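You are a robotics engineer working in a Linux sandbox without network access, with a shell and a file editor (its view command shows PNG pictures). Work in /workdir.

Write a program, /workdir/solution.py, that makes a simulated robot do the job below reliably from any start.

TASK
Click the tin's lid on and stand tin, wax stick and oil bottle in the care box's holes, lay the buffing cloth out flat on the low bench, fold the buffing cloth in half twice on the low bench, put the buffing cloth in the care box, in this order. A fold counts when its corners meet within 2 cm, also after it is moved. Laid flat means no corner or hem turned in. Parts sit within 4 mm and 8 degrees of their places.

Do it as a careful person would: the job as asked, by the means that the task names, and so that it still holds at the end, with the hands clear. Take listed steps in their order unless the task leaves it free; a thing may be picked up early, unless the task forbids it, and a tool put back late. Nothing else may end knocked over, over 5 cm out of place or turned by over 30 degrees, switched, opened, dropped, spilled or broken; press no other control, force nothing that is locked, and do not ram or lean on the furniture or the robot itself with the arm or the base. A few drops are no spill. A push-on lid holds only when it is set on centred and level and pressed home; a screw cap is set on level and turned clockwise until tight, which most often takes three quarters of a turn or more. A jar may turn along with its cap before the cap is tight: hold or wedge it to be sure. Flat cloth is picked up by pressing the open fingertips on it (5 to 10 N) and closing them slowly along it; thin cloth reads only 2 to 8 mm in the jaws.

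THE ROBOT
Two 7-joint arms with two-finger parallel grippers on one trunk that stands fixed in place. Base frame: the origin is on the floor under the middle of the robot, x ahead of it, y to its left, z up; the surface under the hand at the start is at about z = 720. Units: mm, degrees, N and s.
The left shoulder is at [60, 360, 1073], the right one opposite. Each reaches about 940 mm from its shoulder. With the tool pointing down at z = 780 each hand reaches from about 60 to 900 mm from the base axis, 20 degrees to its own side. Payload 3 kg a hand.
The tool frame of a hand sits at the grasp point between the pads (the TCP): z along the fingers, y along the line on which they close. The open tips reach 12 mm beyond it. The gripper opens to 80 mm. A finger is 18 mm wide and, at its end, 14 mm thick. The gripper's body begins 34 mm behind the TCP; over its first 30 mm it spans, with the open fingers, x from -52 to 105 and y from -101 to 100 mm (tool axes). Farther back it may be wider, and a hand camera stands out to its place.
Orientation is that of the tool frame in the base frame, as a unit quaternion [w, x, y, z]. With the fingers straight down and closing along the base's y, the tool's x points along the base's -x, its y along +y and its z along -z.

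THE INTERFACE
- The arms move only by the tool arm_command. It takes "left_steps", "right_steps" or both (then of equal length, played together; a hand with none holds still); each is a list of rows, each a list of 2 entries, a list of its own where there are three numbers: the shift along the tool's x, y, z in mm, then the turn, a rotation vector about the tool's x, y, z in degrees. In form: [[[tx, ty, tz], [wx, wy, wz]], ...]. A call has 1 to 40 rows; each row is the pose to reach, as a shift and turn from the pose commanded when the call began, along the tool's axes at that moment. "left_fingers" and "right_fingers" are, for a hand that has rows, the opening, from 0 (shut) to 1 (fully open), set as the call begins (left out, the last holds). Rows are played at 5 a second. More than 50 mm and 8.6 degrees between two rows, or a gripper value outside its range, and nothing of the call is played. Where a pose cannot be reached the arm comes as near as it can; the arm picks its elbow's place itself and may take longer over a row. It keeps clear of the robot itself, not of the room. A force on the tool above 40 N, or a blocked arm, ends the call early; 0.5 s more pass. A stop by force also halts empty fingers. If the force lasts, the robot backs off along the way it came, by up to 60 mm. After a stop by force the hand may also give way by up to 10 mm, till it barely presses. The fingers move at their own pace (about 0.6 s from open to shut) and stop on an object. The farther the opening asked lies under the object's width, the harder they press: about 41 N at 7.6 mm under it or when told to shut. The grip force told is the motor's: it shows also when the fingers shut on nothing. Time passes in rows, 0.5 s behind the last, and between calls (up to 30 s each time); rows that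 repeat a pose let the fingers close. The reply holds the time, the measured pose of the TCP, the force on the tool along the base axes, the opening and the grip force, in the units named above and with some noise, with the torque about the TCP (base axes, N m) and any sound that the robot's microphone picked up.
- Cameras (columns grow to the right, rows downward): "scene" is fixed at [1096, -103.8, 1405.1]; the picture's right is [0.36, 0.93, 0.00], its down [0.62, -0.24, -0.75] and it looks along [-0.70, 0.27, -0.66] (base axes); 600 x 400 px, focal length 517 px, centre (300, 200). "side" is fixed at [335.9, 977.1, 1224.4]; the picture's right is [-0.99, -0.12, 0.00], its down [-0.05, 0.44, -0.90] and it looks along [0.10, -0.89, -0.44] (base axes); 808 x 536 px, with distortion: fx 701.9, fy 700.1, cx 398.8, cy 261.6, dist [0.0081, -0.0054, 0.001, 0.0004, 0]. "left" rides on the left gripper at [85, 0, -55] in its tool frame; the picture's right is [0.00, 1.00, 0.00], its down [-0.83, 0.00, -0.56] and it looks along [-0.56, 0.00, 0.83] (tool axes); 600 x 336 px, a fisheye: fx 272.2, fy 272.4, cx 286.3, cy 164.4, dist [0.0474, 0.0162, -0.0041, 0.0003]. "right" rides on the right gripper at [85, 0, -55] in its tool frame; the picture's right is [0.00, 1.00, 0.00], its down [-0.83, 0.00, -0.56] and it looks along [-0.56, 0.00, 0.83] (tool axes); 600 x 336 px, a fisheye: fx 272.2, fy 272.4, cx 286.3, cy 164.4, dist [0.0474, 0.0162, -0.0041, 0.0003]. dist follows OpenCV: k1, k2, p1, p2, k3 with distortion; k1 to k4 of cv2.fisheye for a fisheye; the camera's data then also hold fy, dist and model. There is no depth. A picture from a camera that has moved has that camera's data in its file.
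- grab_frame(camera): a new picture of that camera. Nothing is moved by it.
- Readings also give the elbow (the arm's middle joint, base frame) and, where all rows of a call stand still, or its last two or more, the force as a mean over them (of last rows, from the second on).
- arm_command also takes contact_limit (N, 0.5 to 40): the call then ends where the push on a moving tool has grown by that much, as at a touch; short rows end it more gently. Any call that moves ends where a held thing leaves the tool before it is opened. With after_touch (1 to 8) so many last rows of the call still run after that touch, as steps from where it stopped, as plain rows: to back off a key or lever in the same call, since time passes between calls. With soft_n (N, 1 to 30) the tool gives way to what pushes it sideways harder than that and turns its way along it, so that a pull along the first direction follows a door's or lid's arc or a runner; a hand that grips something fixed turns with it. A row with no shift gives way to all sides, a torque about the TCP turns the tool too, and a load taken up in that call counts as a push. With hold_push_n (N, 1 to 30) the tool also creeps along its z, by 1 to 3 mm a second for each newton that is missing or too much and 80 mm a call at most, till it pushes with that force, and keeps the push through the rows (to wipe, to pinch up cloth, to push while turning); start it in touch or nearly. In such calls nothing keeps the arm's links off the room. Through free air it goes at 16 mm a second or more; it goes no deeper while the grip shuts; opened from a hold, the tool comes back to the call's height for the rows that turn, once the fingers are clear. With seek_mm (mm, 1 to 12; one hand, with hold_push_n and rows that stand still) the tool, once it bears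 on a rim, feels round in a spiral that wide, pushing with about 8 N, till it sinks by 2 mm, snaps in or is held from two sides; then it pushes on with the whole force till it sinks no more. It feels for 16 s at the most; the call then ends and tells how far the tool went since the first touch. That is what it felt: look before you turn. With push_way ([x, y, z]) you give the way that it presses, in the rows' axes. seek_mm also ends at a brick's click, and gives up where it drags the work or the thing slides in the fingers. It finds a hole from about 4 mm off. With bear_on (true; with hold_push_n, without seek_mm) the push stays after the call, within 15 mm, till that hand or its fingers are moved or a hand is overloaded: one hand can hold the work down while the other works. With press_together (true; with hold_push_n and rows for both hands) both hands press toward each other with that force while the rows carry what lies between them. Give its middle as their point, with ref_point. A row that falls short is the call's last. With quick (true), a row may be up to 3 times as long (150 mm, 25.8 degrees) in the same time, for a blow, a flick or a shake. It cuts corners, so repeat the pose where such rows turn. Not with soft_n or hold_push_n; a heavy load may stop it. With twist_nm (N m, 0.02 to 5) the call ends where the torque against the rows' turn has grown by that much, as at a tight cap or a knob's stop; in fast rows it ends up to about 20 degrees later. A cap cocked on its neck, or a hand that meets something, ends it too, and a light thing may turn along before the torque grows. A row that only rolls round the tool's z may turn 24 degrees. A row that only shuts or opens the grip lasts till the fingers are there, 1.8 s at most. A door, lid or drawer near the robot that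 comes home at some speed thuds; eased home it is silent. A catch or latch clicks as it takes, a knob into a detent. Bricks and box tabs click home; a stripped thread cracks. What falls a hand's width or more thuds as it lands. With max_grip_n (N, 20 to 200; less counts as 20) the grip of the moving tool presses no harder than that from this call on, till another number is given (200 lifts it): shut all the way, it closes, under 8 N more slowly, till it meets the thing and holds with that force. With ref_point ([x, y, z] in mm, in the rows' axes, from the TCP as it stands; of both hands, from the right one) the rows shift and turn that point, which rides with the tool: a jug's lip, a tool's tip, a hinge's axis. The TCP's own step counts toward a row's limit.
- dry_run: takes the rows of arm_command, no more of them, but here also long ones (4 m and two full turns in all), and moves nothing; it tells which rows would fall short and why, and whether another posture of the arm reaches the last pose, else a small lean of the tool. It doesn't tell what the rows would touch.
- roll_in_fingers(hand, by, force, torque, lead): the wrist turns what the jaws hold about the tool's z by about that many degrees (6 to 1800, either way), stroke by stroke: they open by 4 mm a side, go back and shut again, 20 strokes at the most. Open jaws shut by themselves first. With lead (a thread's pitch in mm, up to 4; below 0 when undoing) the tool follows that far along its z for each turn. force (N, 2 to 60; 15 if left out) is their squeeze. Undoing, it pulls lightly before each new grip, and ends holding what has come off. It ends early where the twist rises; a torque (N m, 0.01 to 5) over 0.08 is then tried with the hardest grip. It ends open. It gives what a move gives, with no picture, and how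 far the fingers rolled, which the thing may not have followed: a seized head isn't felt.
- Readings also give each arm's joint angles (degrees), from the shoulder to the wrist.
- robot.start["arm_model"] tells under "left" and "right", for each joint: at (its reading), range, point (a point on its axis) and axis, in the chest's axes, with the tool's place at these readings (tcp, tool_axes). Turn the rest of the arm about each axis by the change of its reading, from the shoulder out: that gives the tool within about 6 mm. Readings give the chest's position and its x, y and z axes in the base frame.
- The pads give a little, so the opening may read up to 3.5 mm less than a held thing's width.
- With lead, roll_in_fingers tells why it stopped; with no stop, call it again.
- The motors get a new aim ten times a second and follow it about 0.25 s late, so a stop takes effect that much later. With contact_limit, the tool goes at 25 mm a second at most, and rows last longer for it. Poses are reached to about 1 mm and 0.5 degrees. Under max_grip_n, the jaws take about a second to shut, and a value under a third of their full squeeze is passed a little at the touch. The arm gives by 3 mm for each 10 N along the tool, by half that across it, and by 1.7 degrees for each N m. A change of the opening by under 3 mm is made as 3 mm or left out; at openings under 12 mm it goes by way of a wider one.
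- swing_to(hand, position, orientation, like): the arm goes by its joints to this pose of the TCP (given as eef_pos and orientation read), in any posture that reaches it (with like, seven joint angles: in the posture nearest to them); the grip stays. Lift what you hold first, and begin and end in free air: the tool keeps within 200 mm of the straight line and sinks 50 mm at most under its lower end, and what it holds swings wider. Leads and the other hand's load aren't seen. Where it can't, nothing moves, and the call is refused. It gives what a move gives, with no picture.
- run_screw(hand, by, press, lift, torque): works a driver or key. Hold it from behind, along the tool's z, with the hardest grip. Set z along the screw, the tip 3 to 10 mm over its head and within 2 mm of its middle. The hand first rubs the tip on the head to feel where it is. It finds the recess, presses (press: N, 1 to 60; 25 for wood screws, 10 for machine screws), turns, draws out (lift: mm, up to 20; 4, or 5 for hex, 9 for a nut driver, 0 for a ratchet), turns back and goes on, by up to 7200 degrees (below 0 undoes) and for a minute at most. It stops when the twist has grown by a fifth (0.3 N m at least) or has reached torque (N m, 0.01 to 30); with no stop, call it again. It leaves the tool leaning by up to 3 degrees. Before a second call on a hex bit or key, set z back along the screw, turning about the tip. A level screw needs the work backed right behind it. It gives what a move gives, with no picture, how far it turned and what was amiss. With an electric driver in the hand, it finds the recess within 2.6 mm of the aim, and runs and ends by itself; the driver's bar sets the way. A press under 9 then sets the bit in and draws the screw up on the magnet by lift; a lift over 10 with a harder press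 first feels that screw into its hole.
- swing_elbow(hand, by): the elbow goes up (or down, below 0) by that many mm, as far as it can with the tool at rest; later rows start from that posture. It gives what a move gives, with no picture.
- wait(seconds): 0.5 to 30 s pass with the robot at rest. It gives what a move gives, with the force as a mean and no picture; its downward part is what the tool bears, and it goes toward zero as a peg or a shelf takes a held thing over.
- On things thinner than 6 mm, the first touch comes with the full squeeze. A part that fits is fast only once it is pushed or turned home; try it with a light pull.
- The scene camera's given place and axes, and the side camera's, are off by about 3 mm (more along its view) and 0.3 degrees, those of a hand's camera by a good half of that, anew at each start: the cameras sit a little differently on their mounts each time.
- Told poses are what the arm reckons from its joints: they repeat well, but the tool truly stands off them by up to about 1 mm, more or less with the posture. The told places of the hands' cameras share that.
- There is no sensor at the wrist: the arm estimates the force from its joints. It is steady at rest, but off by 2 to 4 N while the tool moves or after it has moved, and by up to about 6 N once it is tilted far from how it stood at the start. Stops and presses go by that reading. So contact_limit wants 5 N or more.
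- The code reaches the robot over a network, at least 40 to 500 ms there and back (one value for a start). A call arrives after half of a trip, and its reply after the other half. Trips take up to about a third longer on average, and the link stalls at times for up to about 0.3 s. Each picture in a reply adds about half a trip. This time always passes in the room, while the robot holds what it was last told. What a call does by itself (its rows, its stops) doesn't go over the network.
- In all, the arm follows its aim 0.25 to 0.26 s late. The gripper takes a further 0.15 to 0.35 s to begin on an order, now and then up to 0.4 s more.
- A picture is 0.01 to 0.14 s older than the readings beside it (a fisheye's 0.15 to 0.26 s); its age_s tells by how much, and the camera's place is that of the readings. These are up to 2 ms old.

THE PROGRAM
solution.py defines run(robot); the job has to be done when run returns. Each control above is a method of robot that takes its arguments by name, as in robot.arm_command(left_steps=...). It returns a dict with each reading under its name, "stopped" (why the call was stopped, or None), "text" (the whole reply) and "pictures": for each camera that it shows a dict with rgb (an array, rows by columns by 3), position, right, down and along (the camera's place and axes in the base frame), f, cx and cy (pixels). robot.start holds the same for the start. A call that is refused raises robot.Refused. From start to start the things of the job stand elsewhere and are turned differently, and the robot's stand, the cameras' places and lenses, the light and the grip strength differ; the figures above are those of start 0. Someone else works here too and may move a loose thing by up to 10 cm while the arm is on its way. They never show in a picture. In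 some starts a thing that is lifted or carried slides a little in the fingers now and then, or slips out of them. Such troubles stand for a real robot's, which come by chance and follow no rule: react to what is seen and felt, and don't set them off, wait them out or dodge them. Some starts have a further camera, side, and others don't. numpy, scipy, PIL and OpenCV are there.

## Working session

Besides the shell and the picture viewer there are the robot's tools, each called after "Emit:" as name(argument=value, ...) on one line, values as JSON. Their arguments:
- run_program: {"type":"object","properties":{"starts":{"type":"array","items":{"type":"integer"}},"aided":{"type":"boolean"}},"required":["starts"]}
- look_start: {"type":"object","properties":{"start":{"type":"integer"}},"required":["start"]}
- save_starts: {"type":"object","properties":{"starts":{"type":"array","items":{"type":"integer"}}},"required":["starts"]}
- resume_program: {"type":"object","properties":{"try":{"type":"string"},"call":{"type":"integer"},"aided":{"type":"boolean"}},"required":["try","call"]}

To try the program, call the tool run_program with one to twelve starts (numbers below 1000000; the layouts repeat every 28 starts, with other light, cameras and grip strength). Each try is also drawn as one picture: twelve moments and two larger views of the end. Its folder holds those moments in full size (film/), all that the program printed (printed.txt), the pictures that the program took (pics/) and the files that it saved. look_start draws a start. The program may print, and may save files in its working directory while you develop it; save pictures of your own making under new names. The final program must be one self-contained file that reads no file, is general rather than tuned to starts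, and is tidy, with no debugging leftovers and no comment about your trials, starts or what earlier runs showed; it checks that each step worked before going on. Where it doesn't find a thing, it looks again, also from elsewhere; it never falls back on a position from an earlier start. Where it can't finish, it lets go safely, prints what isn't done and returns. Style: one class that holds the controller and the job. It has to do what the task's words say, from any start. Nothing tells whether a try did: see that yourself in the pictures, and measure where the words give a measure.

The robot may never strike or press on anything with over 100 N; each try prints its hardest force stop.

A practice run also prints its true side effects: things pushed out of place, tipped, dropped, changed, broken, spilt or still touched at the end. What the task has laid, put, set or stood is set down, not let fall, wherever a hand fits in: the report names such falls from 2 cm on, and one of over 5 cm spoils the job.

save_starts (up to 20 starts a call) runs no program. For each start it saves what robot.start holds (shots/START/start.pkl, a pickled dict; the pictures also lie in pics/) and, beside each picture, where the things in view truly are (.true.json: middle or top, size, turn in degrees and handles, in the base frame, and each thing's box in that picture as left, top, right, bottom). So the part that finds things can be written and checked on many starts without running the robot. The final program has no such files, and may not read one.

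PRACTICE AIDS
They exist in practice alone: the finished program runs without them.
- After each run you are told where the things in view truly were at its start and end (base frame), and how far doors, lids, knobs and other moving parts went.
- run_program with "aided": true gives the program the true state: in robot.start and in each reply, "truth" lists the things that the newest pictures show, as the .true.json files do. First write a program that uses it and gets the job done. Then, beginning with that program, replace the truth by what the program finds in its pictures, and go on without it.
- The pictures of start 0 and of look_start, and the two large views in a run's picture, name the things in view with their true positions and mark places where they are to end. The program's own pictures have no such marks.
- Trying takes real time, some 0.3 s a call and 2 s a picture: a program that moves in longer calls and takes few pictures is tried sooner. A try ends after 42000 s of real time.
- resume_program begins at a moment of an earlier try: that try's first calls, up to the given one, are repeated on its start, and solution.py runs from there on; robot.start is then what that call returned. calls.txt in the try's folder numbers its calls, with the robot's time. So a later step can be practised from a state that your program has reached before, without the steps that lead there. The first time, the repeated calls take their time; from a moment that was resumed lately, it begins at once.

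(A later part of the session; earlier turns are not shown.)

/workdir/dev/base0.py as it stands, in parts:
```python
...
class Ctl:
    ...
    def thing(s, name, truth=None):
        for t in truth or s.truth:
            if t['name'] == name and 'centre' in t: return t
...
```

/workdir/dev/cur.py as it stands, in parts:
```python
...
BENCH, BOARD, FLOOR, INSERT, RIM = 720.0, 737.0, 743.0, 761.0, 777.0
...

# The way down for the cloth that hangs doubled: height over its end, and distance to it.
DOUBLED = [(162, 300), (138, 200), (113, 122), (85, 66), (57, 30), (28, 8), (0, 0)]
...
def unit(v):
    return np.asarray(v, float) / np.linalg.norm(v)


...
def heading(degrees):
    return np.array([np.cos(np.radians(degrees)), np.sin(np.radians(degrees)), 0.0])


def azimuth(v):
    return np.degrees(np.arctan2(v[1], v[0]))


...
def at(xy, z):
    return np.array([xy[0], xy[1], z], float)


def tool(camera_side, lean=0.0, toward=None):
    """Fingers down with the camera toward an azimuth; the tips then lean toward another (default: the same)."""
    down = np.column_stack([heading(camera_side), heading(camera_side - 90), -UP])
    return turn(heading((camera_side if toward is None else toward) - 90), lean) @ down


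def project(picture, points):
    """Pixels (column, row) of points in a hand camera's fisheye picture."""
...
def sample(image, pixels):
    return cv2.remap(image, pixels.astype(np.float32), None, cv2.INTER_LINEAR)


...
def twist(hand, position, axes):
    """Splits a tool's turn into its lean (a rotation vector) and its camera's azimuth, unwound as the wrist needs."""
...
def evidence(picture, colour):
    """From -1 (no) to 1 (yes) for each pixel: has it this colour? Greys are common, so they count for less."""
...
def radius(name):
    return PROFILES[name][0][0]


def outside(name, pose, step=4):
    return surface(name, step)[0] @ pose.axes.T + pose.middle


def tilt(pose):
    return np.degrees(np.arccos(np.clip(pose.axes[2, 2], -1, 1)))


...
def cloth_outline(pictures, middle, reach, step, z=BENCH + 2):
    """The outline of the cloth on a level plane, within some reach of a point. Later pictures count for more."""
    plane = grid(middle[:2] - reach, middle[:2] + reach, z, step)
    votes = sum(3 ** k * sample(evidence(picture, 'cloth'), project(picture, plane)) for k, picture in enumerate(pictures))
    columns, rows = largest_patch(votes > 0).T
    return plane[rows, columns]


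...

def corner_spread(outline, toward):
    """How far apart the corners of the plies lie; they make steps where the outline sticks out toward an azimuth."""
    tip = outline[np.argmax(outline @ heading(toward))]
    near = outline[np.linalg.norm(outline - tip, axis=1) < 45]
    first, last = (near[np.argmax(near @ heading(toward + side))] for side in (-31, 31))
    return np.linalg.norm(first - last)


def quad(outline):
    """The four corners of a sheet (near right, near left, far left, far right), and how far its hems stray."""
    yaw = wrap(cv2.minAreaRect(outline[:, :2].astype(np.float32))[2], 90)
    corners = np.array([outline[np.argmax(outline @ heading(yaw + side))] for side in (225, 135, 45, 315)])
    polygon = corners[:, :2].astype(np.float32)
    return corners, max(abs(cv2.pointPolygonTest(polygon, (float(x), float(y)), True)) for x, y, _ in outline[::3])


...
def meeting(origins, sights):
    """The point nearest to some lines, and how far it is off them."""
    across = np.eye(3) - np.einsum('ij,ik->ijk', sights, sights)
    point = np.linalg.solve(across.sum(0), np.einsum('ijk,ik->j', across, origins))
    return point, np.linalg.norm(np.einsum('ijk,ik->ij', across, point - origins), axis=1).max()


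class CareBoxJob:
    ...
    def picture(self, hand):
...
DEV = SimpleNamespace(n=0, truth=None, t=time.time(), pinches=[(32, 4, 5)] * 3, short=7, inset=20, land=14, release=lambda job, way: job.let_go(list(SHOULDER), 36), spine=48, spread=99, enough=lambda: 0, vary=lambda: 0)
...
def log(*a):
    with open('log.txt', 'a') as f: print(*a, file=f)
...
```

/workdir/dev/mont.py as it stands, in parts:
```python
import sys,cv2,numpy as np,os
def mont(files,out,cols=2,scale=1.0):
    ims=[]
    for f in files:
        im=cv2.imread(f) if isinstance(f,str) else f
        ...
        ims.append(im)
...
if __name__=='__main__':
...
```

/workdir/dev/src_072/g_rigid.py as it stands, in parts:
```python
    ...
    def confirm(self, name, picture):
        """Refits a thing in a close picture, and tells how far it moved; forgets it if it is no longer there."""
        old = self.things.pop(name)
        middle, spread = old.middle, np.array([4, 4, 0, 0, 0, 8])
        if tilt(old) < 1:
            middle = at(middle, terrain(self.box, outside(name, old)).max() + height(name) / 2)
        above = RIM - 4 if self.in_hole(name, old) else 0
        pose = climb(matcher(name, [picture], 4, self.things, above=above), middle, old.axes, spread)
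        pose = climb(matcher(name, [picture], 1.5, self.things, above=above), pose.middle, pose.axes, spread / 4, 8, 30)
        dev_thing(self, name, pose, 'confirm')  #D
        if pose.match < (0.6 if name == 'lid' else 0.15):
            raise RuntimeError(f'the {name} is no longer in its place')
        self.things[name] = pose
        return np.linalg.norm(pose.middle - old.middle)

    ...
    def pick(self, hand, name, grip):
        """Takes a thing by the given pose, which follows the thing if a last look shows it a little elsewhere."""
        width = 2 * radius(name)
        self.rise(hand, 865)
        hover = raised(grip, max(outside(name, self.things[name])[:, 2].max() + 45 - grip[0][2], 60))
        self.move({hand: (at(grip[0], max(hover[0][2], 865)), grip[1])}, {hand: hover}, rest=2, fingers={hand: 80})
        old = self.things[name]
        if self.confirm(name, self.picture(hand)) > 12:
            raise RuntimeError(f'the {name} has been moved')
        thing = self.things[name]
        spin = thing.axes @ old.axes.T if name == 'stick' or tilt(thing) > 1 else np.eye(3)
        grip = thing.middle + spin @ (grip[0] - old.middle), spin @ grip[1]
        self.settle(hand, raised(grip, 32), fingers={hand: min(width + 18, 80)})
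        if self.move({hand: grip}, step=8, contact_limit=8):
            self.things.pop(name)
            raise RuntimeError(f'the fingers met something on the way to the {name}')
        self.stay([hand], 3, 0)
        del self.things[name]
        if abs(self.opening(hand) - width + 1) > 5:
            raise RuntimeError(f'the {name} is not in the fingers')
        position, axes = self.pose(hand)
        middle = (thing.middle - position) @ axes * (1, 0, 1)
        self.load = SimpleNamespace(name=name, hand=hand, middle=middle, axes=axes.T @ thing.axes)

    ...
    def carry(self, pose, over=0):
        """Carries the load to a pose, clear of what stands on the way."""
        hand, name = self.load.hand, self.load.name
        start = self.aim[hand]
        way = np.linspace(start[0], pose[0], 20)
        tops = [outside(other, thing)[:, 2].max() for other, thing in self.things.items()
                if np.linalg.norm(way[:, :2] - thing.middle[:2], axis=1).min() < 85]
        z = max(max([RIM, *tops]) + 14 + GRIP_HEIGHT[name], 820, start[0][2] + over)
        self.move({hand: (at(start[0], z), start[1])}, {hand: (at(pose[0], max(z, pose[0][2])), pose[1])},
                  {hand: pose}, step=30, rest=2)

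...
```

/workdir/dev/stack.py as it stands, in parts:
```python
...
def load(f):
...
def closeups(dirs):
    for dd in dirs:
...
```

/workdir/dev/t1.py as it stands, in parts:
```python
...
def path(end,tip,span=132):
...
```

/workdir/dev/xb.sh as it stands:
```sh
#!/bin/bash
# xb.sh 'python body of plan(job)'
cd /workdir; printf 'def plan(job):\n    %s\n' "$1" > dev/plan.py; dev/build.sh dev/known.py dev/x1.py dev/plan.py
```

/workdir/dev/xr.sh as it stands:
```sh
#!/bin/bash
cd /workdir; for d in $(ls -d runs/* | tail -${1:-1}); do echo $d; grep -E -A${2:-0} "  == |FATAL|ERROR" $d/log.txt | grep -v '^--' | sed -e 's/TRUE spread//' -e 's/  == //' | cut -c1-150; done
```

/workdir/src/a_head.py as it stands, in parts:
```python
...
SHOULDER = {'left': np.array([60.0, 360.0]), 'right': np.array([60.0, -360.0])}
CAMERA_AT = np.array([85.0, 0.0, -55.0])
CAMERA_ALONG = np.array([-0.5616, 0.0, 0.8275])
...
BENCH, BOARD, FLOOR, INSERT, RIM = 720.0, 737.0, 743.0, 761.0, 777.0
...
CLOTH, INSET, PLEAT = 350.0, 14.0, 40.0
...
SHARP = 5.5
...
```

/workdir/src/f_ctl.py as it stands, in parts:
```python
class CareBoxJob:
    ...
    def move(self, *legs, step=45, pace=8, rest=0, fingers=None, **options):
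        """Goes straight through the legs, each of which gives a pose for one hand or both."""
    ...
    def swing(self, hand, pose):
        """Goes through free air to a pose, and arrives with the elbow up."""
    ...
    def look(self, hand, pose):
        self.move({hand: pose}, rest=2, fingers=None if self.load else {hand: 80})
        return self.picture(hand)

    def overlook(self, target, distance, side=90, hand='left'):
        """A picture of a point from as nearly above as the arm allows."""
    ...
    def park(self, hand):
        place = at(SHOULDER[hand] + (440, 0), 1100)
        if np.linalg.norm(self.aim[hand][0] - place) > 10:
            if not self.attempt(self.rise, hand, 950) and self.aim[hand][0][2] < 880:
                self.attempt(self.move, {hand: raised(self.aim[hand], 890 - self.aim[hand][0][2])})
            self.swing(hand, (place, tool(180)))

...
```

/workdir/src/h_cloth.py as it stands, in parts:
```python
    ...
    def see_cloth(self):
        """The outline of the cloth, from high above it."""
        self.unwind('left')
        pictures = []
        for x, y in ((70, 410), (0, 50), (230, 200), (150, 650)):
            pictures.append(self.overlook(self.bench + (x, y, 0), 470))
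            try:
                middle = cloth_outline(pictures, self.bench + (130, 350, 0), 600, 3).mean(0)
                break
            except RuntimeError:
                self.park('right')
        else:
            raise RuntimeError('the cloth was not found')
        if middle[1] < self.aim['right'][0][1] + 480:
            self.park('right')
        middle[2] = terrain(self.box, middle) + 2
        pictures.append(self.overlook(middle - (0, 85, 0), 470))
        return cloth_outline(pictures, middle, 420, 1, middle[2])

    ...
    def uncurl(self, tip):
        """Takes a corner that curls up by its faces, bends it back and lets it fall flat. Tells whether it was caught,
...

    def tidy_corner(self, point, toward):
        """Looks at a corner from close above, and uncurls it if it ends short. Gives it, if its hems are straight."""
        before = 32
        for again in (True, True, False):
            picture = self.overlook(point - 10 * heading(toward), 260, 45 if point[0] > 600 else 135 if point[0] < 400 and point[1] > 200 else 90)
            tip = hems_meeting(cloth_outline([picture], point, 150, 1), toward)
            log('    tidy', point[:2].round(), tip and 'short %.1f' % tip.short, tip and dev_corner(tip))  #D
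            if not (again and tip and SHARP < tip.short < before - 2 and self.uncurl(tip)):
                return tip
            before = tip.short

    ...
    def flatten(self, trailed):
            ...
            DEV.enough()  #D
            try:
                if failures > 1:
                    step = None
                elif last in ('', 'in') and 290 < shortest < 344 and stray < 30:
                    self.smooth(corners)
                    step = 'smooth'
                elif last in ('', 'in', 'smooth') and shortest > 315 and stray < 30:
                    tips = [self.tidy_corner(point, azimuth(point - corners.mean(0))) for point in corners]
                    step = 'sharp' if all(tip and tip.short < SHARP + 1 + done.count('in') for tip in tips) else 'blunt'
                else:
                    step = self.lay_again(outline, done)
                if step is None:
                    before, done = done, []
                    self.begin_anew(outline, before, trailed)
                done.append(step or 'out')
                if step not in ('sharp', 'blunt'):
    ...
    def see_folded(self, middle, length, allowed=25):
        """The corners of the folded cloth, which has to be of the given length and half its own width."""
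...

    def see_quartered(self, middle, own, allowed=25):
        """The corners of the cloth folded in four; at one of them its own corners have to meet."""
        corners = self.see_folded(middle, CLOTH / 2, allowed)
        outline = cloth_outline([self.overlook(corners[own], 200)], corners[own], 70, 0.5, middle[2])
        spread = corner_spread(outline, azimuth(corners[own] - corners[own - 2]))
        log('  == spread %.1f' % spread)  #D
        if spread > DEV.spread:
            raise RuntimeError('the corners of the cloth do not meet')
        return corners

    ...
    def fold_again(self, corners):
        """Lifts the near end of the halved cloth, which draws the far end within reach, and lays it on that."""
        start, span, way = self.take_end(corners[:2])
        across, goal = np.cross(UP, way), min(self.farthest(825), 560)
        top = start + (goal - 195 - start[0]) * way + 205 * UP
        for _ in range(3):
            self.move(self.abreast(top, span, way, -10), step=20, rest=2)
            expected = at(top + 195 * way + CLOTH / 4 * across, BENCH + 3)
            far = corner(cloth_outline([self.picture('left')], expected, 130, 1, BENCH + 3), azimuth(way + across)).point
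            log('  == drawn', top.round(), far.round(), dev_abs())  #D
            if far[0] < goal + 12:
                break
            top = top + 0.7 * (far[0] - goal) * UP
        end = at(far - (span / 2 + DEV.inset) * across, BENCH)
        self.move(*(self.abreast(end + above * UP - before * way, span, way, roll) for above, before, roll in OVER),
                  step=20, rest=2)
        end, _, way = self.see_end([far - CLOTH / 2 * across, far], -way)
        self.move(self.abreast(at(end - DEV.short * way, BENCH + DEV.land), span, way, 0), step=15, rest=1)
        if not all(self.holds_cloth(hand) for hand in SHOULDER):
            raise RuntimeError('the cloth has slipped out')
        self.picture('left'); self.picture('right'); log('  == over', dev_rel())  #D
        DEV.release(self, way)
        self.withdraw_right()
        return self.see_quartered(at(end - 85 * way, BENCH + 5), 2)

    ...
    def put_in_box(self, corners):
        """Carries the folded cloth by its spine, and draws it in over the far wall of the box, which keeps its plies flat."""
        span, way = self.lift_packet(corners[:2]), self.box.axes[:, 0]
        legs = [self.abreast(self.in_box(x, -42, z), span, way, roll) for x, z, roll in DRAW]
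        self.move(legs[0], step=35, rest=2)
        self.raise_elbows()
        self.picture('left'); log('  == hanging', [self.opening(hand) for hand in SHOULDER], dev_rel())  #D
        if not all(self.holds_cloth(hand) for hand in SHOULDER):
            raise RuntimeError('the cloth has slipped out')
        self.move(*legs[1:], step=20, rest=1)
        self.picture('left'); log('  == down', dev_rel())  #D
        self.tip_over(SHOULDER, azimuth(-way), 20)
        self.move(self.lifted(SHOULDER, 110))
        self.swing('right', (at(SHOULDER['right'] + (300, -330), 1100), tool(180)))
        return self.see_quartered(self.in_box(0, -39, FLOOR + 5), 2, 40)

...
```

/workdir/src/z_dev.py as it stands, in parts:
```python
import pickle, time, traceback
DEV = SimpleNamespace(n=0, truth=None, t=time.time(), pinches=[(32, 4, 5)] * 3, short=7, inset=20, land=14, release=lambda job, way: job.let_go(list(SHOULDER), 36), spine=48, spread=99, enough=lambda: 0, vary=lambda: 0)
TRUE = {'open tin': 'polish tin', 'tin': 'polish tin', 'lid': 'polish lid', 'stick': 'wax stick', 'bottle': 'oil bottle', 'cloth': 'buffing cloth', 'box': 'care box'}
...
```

View /workdir/dev/m.png

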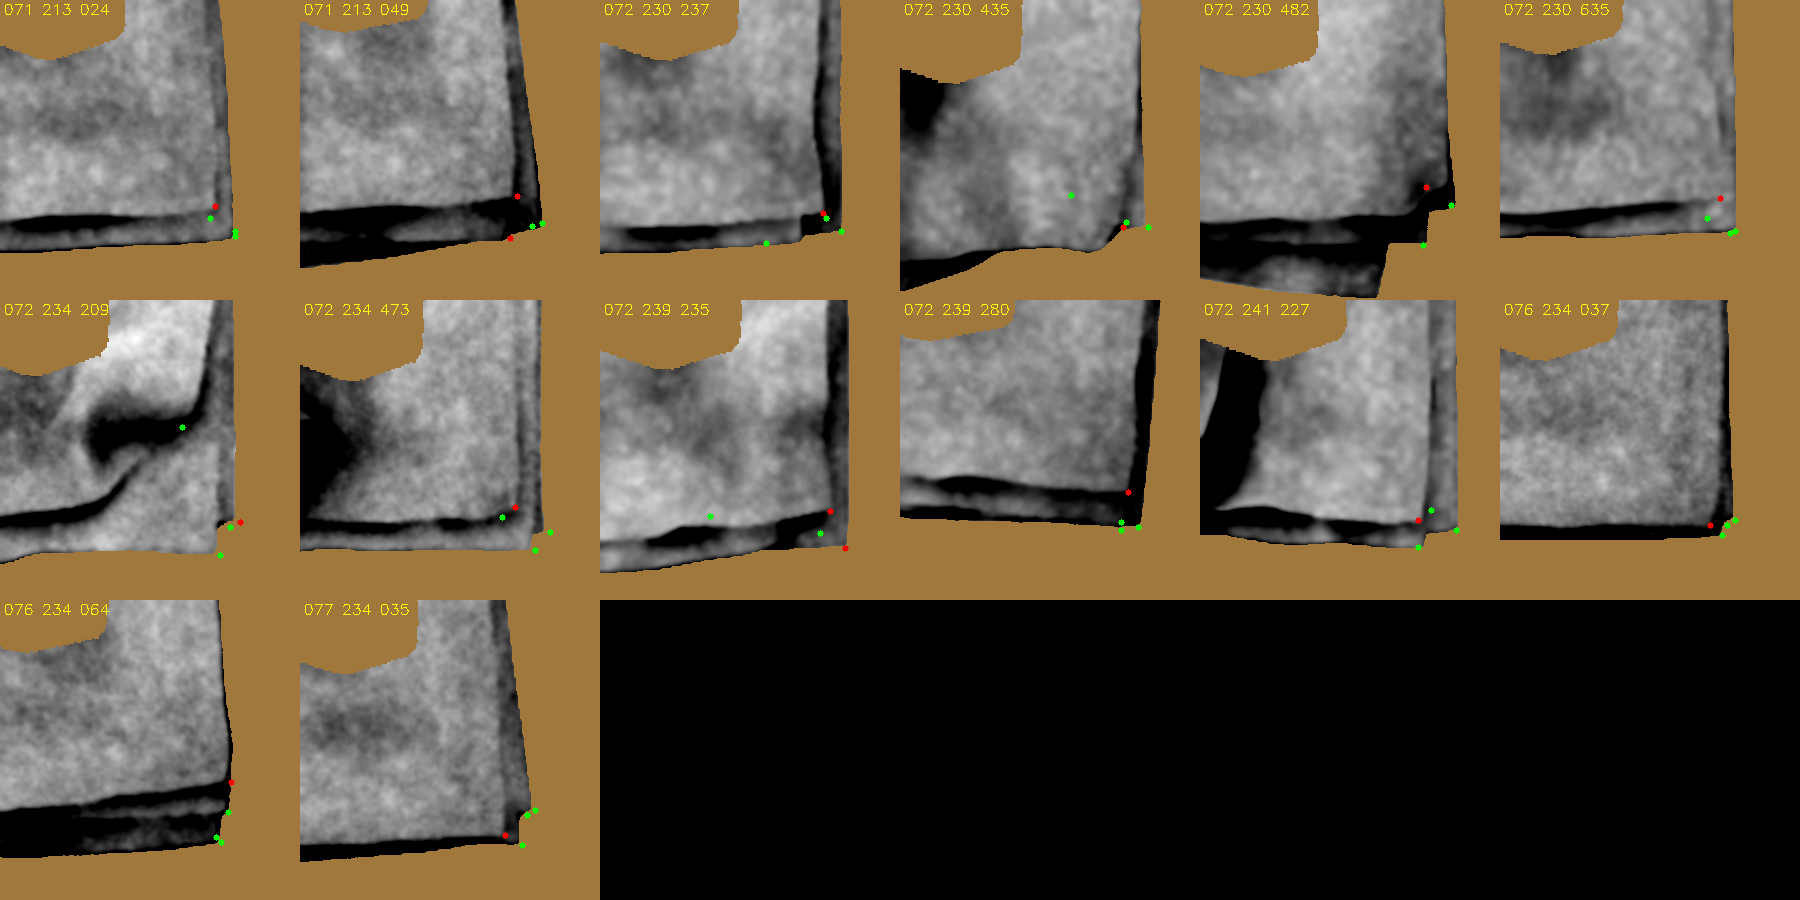

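```bash
cd /workdir; python - <<'E'
import re
p='src/e_sheet.py'; s=open(p).read()
old=s[s.index('def corner_spread'):s.index('def quad')]
new='''def top_corner(picture, tip, toward):
    """The corner of the uppermost ply of a stack, whose tip points toward an azimuth: where the innermost edges meet."""
    light = np.log(picture['rgb'][..., 1:].sum(2, dtype=np.float32) + 5) - 3 * (evidence(picture, 'cloth') < 0)
    inside, slope, back = np.meshgrid(np.arange(-12, 40, 0.5), np.linspace(-0.15, 0.15, 9), np.arange(22, 62), indexing='ij')
    points, ways = [], []
    for side in (-45, 45):
        out, along = heading(toward + side), -heading(toward - side)
        lines = tip + back[..., None] * along - (inside + slope * (back - 40))[..., None] * out
        within, beyond = (sample(light.astype(np.float32), project(picture, (lines + by * out).reshape(len(lines), -1, 3)))
                          for by in (-2, 2))
        steps = np.clip(within - beyond, -0.1, 0.25).reshape(back.shape)
        found = np.flatnonzero(np.minimum(steps, 0.1).mean(2).max(1) > EDGE)
        first = max(found[-1] - 8, 0) if len(found) else 24
        k, j = np.unravel_index(steps[first:first + 9].mean(2).argmax(), (9, 9))
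        points.append(lines[first + k, j, 0])
        ways.append(unit(lines[first + k, j, -1] - points[-1]))
    return meeting(np.array(points), np.array(ways))[0]


def corner_spread(picture, point, toward):
    """How far apart the corners of a stack's plies lie. Those under the uppermost make steps in the outline."""
    outline = cloth_outline([picture], point, 70, 0.5, point[2])
    tip = outline[np.argmax(outline @ heading(toward))]
    near = outline[np.linalg.norm(outline - tip, axis=1) < 45]
    corners = np.array([top_corner(picture, tip, toward), tip,
                        *(near[np.argmax(near @ heading(toward + side))] for side in (-28, 28))])
    DEV.corners = corners  #D
    return np.linalg.norm(corners - corners[:, None], axis=2).max()


'''
s=s.replace(old,new); open(p,'w').write(s)
p='src/a_head.py'; s=open(p).read()
s=s.replace("# The way down for the cloth that hangs doubled","# The edge of a ply is a step in the logarithm of the brightness of at least so much.\nEDGE = 0.045\n\n# The way down for the cloth that hangs doubled")
open(p,'w').write(s)
E
cat src/[a-y]_*.py src/z_dev.py > dev/cur.py
cat > dev/t_stack.py <<'E'
import sys; sys.path.insert(0,'/workdir/dev')
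import stack; from stack import *
for f,p,K in closeups(sys.argv[1:]):
    m=np.median(K,0); base=743 if K[:,2].min()>740 else 720
    out=[]
    for e in (0.03,0.045,0.06):
        stack.EDGE=e
        out.append(corner_spread(p,at(m,base+6),45))
    stack.EDGE=0.045; corner_spread(p,at(m,base+6),45)
    top=DEV.corners[0]; d=(top-K)[:,:2]; k=np.argmin(np.linalg.norm(d,axis=1))
    print(f[5:8],f.split('/')[1][9:],f.split('/')[2][1:4],'box' if base>720 else '   ','true %.0f/%.0f'%tuple(max(np.linalg.norm((a-b)[:n]) for a in K for b in K) for n in (2,3)),'est',np.round(out).astype(int),'top err',d[k].round(),'z',int(K[k,2]-base),'cam',(p['position']-m).round()[:2])
E
python dev/t_stack.py runs/071* runs/072* runs/076* runs/077*
```

```text
071 213 024     true 14/14 est [29 14 11] top err [ 2. -2.] z 7 cam [4. 1.]
071 213 049 box true 17/17 est [33 18 19] top err [-0. -1.] z 7 cam [-1. 55.]
072 230 237     true 30/31 est [30 11 11] top err [-1. -2.] z 14 cam [1. 6.]
072 230 435     true 34/34 est [23 23 23] top err [ 8. -2.] z 2 cam [ 7. -1.]
072 230 482 box true 53/55 est [45 45 45] top err [-12. -25.] z 9 cam [ 8. 33.]
072 230 635     true 15/15 est [14 15 14] top err [-1. -2.] z 6 cam [-0.  3.]
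072 234 209     true 53/53 est [29 17 17] top err [-3. -4.] z 6 cam [10. -4.]
072 234 473     true 20/22 est [27 15 15] top err [3. 0.] z 16 cam [8. 2.]
072 239 235     true 56/56 est [29 27 13] top err [ -5. -15.] z 1 cam [4. 8.]
072 239 280 box true 15/16 est [27 12 12] top err [1. 1.] z 7 cam [-2. 53.]
072 241 227     true 17/17 est [35 17 17] top err [1. 2.] z 10 cam [ 2. 12.]
076 234 037     true 10/13 est [28 10 10] top err [-2. -1.] z 12 cam [ 2. -0.]
076 234 064 box true 24/25 est [26 26 26] top err [-1. -1.] z 12 cam [ 6. 48.]
077 234 035     true 16/17 est [37 16 16] top err [-1. -2.] z 12 cam [ 7. -1.]
```

```bash
cd /workdir; cp -r src dev/src_077; python - <<'E'
def sub(p,a,b,n=1):
    s=open(p).read(); assert s.count(a)>=1,(p,a); open(p,'w').write(s.replace(a,b) if n==0 else s.replace(a,b,n))
sub('src/a_head.py','EDGE = 0.045','EDGE = 0.055')
sub('src/a_head.py',"CAMERA_AT =","PARKING = {'left': np.array([500.0, 360.0, 1100.0]), 'right': np.array([400.0, -600.0, 1100.0])}\nCAMERA_AT =")
sub('src/f_ctl.py','''        place = at(SHOULDER[hand] + (440, 0), 1100)
        if np.linalg.norm(self.aim[hand][0] - place) > 10:''','''        if np.linalg.norm(self.aim[hand][0] - PARKING[hand]) > 10:''')
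sub('src/f_ctl.py',"self.swing(hand, (place, tool(180)))","self.swing(hand, (PARKING[hand], tool(180)))")
sub('src/f_ctl.py','''        self.move({hand: pose}, rest=2, fingers=None if self.load else {hand: 80})
        return self.picture(hand)''','''        """A picture from a pose, or from as near to it as the arm comes."""
        try:
            self.move({hand: pose}, rest=2, fingers=None if self.load else {hand: 80})
        except RuntimeError:
            if self.reading['stopped']:
                raise
        return self.picture(hand)''')
sub('src/g_rigid.py','''        self.move({hand: (at(grip[0], max(hover[0][2], 865)), grip[1])}, {hand: hover}, rest=2, fingers={hand: 80})
        old = self.things[name]
''','''        old = self.things[name]
        axes = grip[1] if tilt(old) < 50 else tool(twist(hand, *grip)[1])
        self.move({hand: (at(grip[0], max(hover[0][2], 865)), axes)}, {hand: (hover[0], axes)}, rest=2, fingers={hand: 80})
''')
sub('src/g_rigid.py',"(0.6 if name == 'lid' else 0.15)","{'lid': 0.6, 'bottle': 0.08}.get(name, 0.15)")
sub('src/g_rigid.py','''        tops = [outside(other, thing)[:, 2].max() for other, thing in self.things.items()
                if np.linalg.norm(way[:, :2] - thing.middle[:2], axis=1).min() < 85]
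''','''        near = radius(name) + (20 if name == 'bottle' and self.load.axes[2, 2] < -0.9 else 45)
        bodies = [outside(other, thing) for other, thing in self.things.items()]
        tops = [body[:, 2].max() for body in bodies if np.linalg.norm((way[:, None] - body)[..., :2], axis=2).min() < near]
''')
h='src/h_cloth.py'
sub(h,'''    def tidy_corner(self, point, toward):
        """Looks at a corner from close above, and uncurls it if it ends short. Gives it, if its hems are straight."""''','''    def tidy_corner(self, point, toward, feel=False):
        """Looks at a corner from close above, and uncurls it if it ends short; if asked, also feels whether a sharp one
        stands up, which would tuck it under in the first fold. Gives it, if its hems are straight."""''')
sub(h,"if not (again and tip and SHARP < tip.short < before - 2 and self.uncurl(tip)):","if not (again and tip and (tip.short < before - 2 if tip.short > SHARP else feel) and self.uncurl(tip)):")
sub(h,"tips = [self.tidy_corner(point, azimuth(point - corners.mean(0))) for point in corners]","tips = [self.tidy_corner(point, azimuth(point - corners.mean(0)), k > 1) for k, point in enumerate(corners)]")
sub(h,'''    def see_quartered(self, middle, own, allowed=25):
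        """The corners of the cloth folded in four; at one of them its own corners have to meet."""
        corners = self.see_folded(middle, CLOTH / 2, allowed)
        outline = cloth_outline([self.overlook(corners[own], 200)], corners[own], 70, 0.5, middle[2])
        spread = corner_spread(outline, azimuth(corners[own] - corners[own - 2]))
''','''    def see_quartered(self, middle, allowed=25):
        """The corners of the cloth folded in four; at the far left one its own corners have to meet."""
        corners = self.see_folded(middle, CLOTH / 2, allowed)
        spread = corner_spread(self.overlook(corners[2], 200), corners[2], azimuth(corners[2] - corners[0]))
''')
sub(h,"BENCH + 5), 2)","BENCH + 6))")
sub(h,"FLOOR + 5), 2, 40)","FLOOR + 6), 40)")
sub(h,"self.swing('right', (at(SHOULDER['right'] + (300, -330), 1100), tool(180)))","self.park('right')")
sub(h,"at(end - DEV.short * way, BENCH + DEV.land)","at(end - DEV.short * way + DEV.aside * across, BENCH + DEV.land)")
sub('src/z_dev.py',"short=7,","short=5, aside=4,")
sub('src/z_dev.py',"spine=48,","spine=[(48, 5, 4, 1), (52, 5, 4, 1), (48, 6, 5, 1)],")
E
grep -n "near = radius" -B8 -A6 src/g_rigid.py; python dev/names.py
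```

```text
150-        """The hand's pose, turned as given, that puts the middle of its load at a point."""
151-        return middle - axes @ self.load.middle, axes
152-
153-    def carry(self, pose, over=0):
154-        """Carries the load to a pose, clear of what stands on the way."""
155-        hand, name = self.load.hand, self.load.name
156-        start = self.aim[hand]
157-        way = np.linspace(start[0], pose[0], 20)
158:        near = radius(name) + (20 if name == 'bottle' and self.load.axes[2, 2] < -0.9 else 45)
159-        bodies = [outside(other, thing) for other, thing in self.things.items()]
160-        tops = [body[:, 2].max() for body in bodies if np.linalg.norm((way[:, None] - body)[..., :2], axis=2).min() < near]
161-        z = max(max([RIM, *tops]) + 14 + GRIP_HEIGHT[name], 820, start[0][2] + over)
162-        self.move({hand: (at(start[0], z), start[1])}, {hand: (at(pose[0], max(z, pose[0][2])), pose[1])},
163-                  {hand: pose}, step=30, rest=2)
164-
missing attrs set() unused methods set()
unused globals {'limit', 'packet', 'run', 'snap'}
```

```bash
cd /workdir; python - <<'E'
p='src/g_rigid.py'; s=open(p).read()
a=s.index("        near = radius(name) + (20"); b=s.index("        z = max(max([RIM")
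s=s[:a]+'''        tops = [outside(other, thing)[:, 2].max() for other, thing in self.things.items()
                if np.linalg.norm(way[:, :2] - thing.middle[:2], axis=1).min() < 85]
'''+s[b:]
open(p,'w').write(s)
E
dev/xb.sh 'c = job.fold_again(strip(job)); job.put_in_box(c); o = job.see_cloth(); c = quad(o)[0]; job.hang_up(o, c[2] + 110 * unit(c[3] - c[2])); snap(job, "hung", ("right",))'
```

```text
(no output)
```

Emit:
resume_program(try="072_start234", call=190, aided=true)

```text
start 234: the program ran to its end; ended at 427 s after 83 calls; force stops 0; side effects: care cloth is still touched; picture: runs/078_start234/film.png
truly, at the start (base frame, mm): polish tin middle [349.0, 40.0, 754.0], turned -90.0 degrees; wax stick middle [495.0, 38.0, 768.0], turned -82.0 degrees; oil bottle middle [550.0, 38.0, 783.0], turned -90.0 degrees; polish lid middle [438.0, 38.0, 743.0], turned -90.0 degrees; buffing cloth middle [452.0, 263.0, 739.0], its own corners [[443.0, 410.0, 727.0], [459.0, 253.0, 721.0], [439.0, 156.0, 721.0], [382.0, 284.0, 721.0]], 25% lying open; low bench top [583.0, 240.0, 720.0], turned -90.0 degrees; care box top [450.0, -219.0, 743.0], turned -90.0 degrees; care box middle [450.0, -180.0, 757.0], turned -90.0 degrees; care kit board middle [450.0, -130.0, 735.0], turned -90.0 degrees
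truly, at the end (base frame, mm): polish tin middle [385.0, -66.0, 760.0], turned -108.0 degrees; wax stick middle [461.0, -65.0, 774.0], turned -90.0 degrees; oil bottle middle [521.0, -65.0, 789.0], turned -90.0 degrees; polish lid middle [385.0, -66.0, 775.0], turned -109.0 degrees; buffing cloth middle [595.0, -224.0, 914.0], its own corners [[617.0, -186.0, 837.0], [616.0, -157.0, 875.0], [604.0, -148.0, 785.0], [618.0, -146.0, 805.0]], 7% lying open; low bench top [583.0, 240.0, 720.0], turned -90.0 degrees; care box top [450.0, -219.0, 743.0], turned -90.0 degrees; care box middle [450.0, -180.0, 757.0], turned -90.0 degrees; care kit board middle [450.0, -130.0, 735.0], turned -90.0 degrees
```

```bash
cd /workdir; dev/xr.sh 1 | cut -c1-170; tail -22 $(ls -d runs/* | tail -1)/log.txt | cut -c1-170
```

```text
runs/078_start234
folded 350.0 [173. 351. 173. 363.] stray 4 TRUE open 0.51 top 733 sides [6, 355, 8, 353] diag [355, 353] z [2, 1, 1, 8]
grip 32 [2.6, 1.0]  335 / 336 [[0, 0, 25], [-1, -7, 22], [334, 1, 1], [332, 4, 8]] top 748
left behind -1.00  284 / 290 [[0, 0, 63], [-1, -7, 60], [283, 2, 1], [281, 5, 8]] top 785
drawn [365. 206. 929.] [575. 293. 723.] [[366, 293, 933], [365, 286, 930], [576, 293, 721], [572, 296, 728]]
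drawn [365. 206. 939.] [573. 292. 723.] [[366, 294, 943], [365, 287, 941], [575, 293, 721], [571, 296, 728]]
drawn [365. 206. 948.] [563. 293. 723.] [[367, 293, 952], [365, 286, 950], [565, 293, 721], [561, 296, 728]]
over  14 / 20 [[0, 0, 17], [-1, -8, 15], [12, -4, 1], [9, -1, 1]] top 744
folded 175.0 [179. 182. 164. 174.] stray 11  18 / 18 [[0, 0, 7], [-10, -5, 14], [-10, 8, 1], [-14, 11, 7]] top 750
spread 18.5
pressed  18 / 18 [[0, 0, 7], [-10, -5, 14], [-10, 8, 1], [-14, 11, 7]] top 750
spine 48 [3.8, 4.2]  25 / 28 [[0, 0, 8], [-15, 1, 13], [10, 5, 1], [6, 8, 8]] top 761
pressed  29 / 31 [[0, 0, 7], [-15, 1, 12], [13, 8, 1], [9, 11, 8]] top 747
spine 52 [3.8, 3.8]  54 / 55 [[0, 0, 7], [-32, 14, 12], [21, 6, 1], [18, 8, 8]] top 759
pressed  57 / 58 [[0, 0, 7], [-31, 15, 12], [25, 5, 1], [21, 8, 8]] top 746
spine 48 [7.7, 3.5]  64 / 65 [[0, 0, 7], [-34, 18, 12], [30, 14, 1], [27, 16, 8]] top 759
hanging [3.8, 3.5]  38 / 93 [[0, 0, 145], [-1, 30, 180], [-22, 31, 89], [-10, 35, 107]] top 1033
FATAL t_in_box(c); o = job.see_cloth(); c = quad(o)[0]; job.hang_up(o, c[2] + 110 * unit(c[3] - c[2])); snap(job, "hung", ("right",))
  #78 r t=417.1 rt=797 n=14  at [ 505.  134. 1023.] err [-0.  -0.8  0.8] 0.3 F [ 1. -1. -2.] op 3.5 J [87, 18, -39, 114, 4, 31, -42]  
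  #79 l t=420.7 rt=812 n=15  at [ 583. -158. 1020.] err [ 0.4  0.3 -1.1] 0.3 F [-1.  1.  2.] op 3.8 J [20, 33, 34, 90, -47, 53, -15]  
  #79 r t=420.7 rt=812 n=15  at [ 582. -290. 1020.] err [-0.9 -1.  -0.8] 0.4 F [-1. -0.  0.] op 3.5 J [72, -18, -68, 145, -24, 18, -70]  
  #80 l t=421.8 rt=818 n=1 elbow at [ 583. -158. 1020.] err [ 0.5  0.6 -0.9] 0.3 F [-1.  0.  0.] op 3.8 J [27, 31, 26, 91, -42, 50, -18]  {'left hand out of reach, approa
  #81 r t=423.8 rt=827 n=1 elbow at [ 583. -290. 1020.] err [-0.1 -0.7 -1. ] 0.4 F [2. 1. 1.] op 3.5 J [26, -8, -18, 145, 15, 17, -98]  {'right hand out of reach, approac
  #82 picture left put_in_box 
     cloth [[614, -193, 865], [613, -163, 900], [592, -162, 809], [604, -158, 827]] top 1033.0 open 0.07
  == hanging [3.8, 3.5] TRUE spread 38 / 93 [[0, 0, 145], [-1, 30, 180], [-22, 31, 89], [-10, 35, 107]] top 1033
  #83 l t=427.2 rt=846 n=23  at [ 583. -158.  995.] err [186.    0.6 232. ] 25.1 F [-1.  0.  2.] op 3.8 J [27, 32, 25, 92, -43, 48, -16]  {'left hand out of reach, approa
  #83 r t=427.2 rt=846 n=23  at [ 583. -290.  983.] err [185.8  -0.5 220.5] 24.9 F [ 1. -1.  1.] op 3.5 J [91, -42, -89, 140, -69, 31, -40]  {'left hand out of reach, app
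FATAL t_in_box(c); o = job.see_cloth(); c = quad(o)[0]; job.hang_up(o, c[2] + 110 * unit(c[3] - c[2])); snap(job, "hung", ("right",))
                                    ~~~~~~~~~~~~~~^^^
  File "solution.py", line 1683, in put_in_box
    self.move(*legs[1:], step=20, rest=1)
    ~~~~~~~~~^^^^^^^^^^^^^^^^^^^^^^^^^^^^
  File "solution.py", line 623, in move
    return self.play({hand: path[1:] + path[-1:] * rest for hand, path in paths.items()}, fingers, **options)
           ~~~~~~~~~^^^^^^^^^^^^^^^^^^^^^^^^^^^^^^^^^^^^^^^^^^^^^^^^^^^^^^^^^^^^^^^^^^^^^^^^^^^^^^^^^^^^^^^^^
  File "solution.py", line 612, in play
    raise RuntimeError(stopped or 'an arm fell short')
RuntimeError: an arm fell short
```

```bash
cd /workdir; d=runs/078_start234; grep -E "^  #(7[5-9]|8[0-3]) " $d/log.txt | sed -e 's/rt=[0-9]* //' -e 's/approached as far as the arm can//' | cut -c1-250; grep -E "  end " $d/log.txt | cut -c1-150; grep -E "^  #(4[6-9]|5[0-5]) " runs/076_start234/log.txt | sed -e 's/rt=[0-9]* //' | cut -c1-130;  python dev/show.py raw 3 1 $(ls $d/*fold_again.pkl | tail -2) $(ls $d/*overlook.pkl | sed -n 2p) $(ls $d/*see_edge.pkl | sed -n 6p) $(ls $d/*take_spine.pkl | head -5)
```

```text
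  #75 l t=412.5 n=3  at [424. 268. 745.] err [-0.5 -0.5 -1.2] 0.2 F [0. 0. 1.] op 7.7 J [-2, 25, 3, 150, -76, 1, -16]  
  #75 r t=412.5 n=3  at [420. 139. 744.] err [-0.9 -0.5 -1.9] 0.1 F [ 2.  0. -0.] op 3.5 J [69, 43, -12, 115, 34, 14, -60]  
  #76 picture left take_spine 
  #77 picture right take_spine 
  #78 l t=417.1 n=14  at [ 510.  266. 1022.] err [ 0.3  0.4 -0.6] 0.4 F [-1.  0. -1.] op 3.8 J [-1, -19, 14, 153, 2, 26, -80]  
  #78 r t=417.1 n=14  at [ 505.  134. 1023.] err [-0.  -0.8  0.8] 0.3 F [ 1. -1. -2.] op 3.5 J [87, 18, -39, 114, 4, 31, -42]  
  #79 l t=420.7 n=15  at [ 583. -158. 1020.] err [ 0.4  0.3 -1.1] 0.3 F [-1.  1.  2.] op 3.8 J [20, 33, 34, 90, -47, 53, -15]  
  #79 r t=420.7 n=15  at [ 582. -290. 1020.] err [-0.9 -1.  -0.8] 0.4 F [-1. -0.  0.] op 3.5 J [72, -18, -68, 145, -24, 18, -70]  
  #80 l t=421.8 n=1 elbow at [ 583. -158. 1020.] err [ 0.5  0.6 -0.9] 0.3 F [-1.  0.  0.] op 3.8 J [27, 31, 26, 91, -42, 50, -18]  {'left hand out of reach, ': 'row 1'}
  #81 r t=423.8 n=1 elbow at [ 583. -290. 1020.] err [-0.1 -0.7 -1. ] 0.4 F [2. 1. 1.] op 3.5 J [26, -8, -18, 145, 15, 17, -98]  {'right hand out of reach, ': 'row 1'}
  #82 picture left put_in_box 
  #83 l t=427.2 n=23  at [ 583. -158.  995.] err [186.    0.6 232. ] 25.1 F [-1.  0.  2.] op 3.8 J [27, 32, 25, 92, -43, 48, -16]  {'left hand out of reach, ': 'row 2 (row 2: the arm would meet the other arm; short by 11.0 mm and 0.0 degrees)'}
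  #83 r t=427.2 n=23  at [ 583. -290.  983.] err [185.8  -0.5 220.5] 24.9 F [ 1. -1.  1.] op 3.5 J [91, -42, -89, 140, -69, 31, -40]  {'left hand out of reach, ': 'row 2 (row 2: the arm would meet the other arm; short by 11.0 mm and 0.0 degrees)'}
    end [344. 126. 723.] edge [344. 140. 723.] [[346, 294, 722], [346, 288, 721], [701, 289, 721], [699, 293, 728]]
    end [347. 292. 723.] edge [345. 272. 723.] [[346, 294, 722], [346, 288, 721], [701, 289, 721], [699, 293, 728]]
    end [571. 129. 723.] edge [572. 143. 723.] [[501, 295, 797], [500, 287, 794], [565, 293, 721], [561, 296, 728]]
    end [564. 291. 723.] edge [567. 271. 723.] [[501, 295, 796], [500, 287, 793], [565, 293, 721], [561, 296, 728]]
    end [398. 119. 726.] edge [395. 133. 726.] [[584, 286, 727], [574, 281, 734], [574, 294, 721], [570, 297, 727]]
    end [404. 293. 726.] edge [399. 273. 726.] [[584, 286, 727], [574, 281, 734], [574, 294, 721], [570, 297, 727]]
    end [393. 123. 726.] edge [391. 137. 726.] [[566, 282, 727], [551, 283, 732], [579, 290, 721], [575, 293, 728]]
    end [394. 290. 726.] edge [392. 270. 726.] [[566, 282, 727], [551, 283, 732], [579, 290, 721], [575, 293, 728]]
    end [388. 127. 726.] edge [382. 141. 726.] [[563, 271, 727], [532, 286, 732], [588, 276, 721], [584, 279, 728]]
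    end [389. 289. 726.] edge [386. 269. 726.] [[563, 271, 727], [532, 286, 732], [588, 276, 721], [584, 279, 728]]
  #46 l t=379.5 n=3  at [435. 271. 745.] err [-0.1  0.6 -1. ] 0.2 F [ 0. -1.  0.] op 7.7 J [9, 24, -5, 153, -47, -2, -37]  
  #46 r t=379.5 n=3  at [438. 133. 742.] err [-1.1 -0.7 -1.9] 0.3 F [1. 1. 1.] op 11.5 J [63, 43, -8, 114, 31, 15, -64]  
  #47 picture left take_spine 
  #48 picture right take_spine 
  #49 l t=383.2 n=14  at [ 521.  272. 1020.] err [ 0.9 -0.1 -1.5] 0.3 F [-0. -1.  1.] op 8.0 J [-8, -18, 21, 152, 4, 26, -79]  
  #49 r t=383.2 n=14  at [ 524.  132. 1022.] err [0.7 0.5 0.6] 0.3 F [1. 2. 0.] op 11.5 J [81, 19, -35, 112, 6, 32, -48]  
  #50 l t=386.8 n=15  at [ 584. -154. 1019.] err [ 1.4 -0.3 -1.9] 0.5 F [-1. -1.  1.] op 8.0 J [16, 34, 40, 90, -50, 55, -15]  
  #50 r t=386.8 n=15  at [ 584. -294. 1022.] err [0.7 0.2 0.9] 0.3 F [ 1.  2. -0.] op 11.5 J [65, -15, -61, 145, -14, 17, -78]  
  #51 l t=388.3 n=1 elbow at [ 584. -153. 1020.] err [0.1 0.5 0.5] 0.3 F [-1.  1.  0.] op 8.0 J [39, 28, 10, 92, -32, 47, -23]  {'
  #52 r t=389.4 n=1 elbow at [ 584. -293. 1021.] err [0.7 1.  0.6] 0.3 F [ 1.  1. -1.] op 11.5 J [53, -11, -47, 145, -1, 17, -88] 
  #53 picture left put_in_box 
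  #54 l t=396.2 n=23  at [ 398. -155.  767.] err [ 0.7 -0.7  4.3] 0.3 F [-0. -1. 10.] op 5.8 J [37, 42, 19, 110, -24, 32, -17]  
  #54 r t=396.2 n=23  at [ 396. -294.  764.] err [-0.8  0.6  1. ] 0.4 F [0. 2. 1.] op 11.5 J [106, -45, -122, 155, -86, 28, -27]  
  #55 picture left put_in_box 
```

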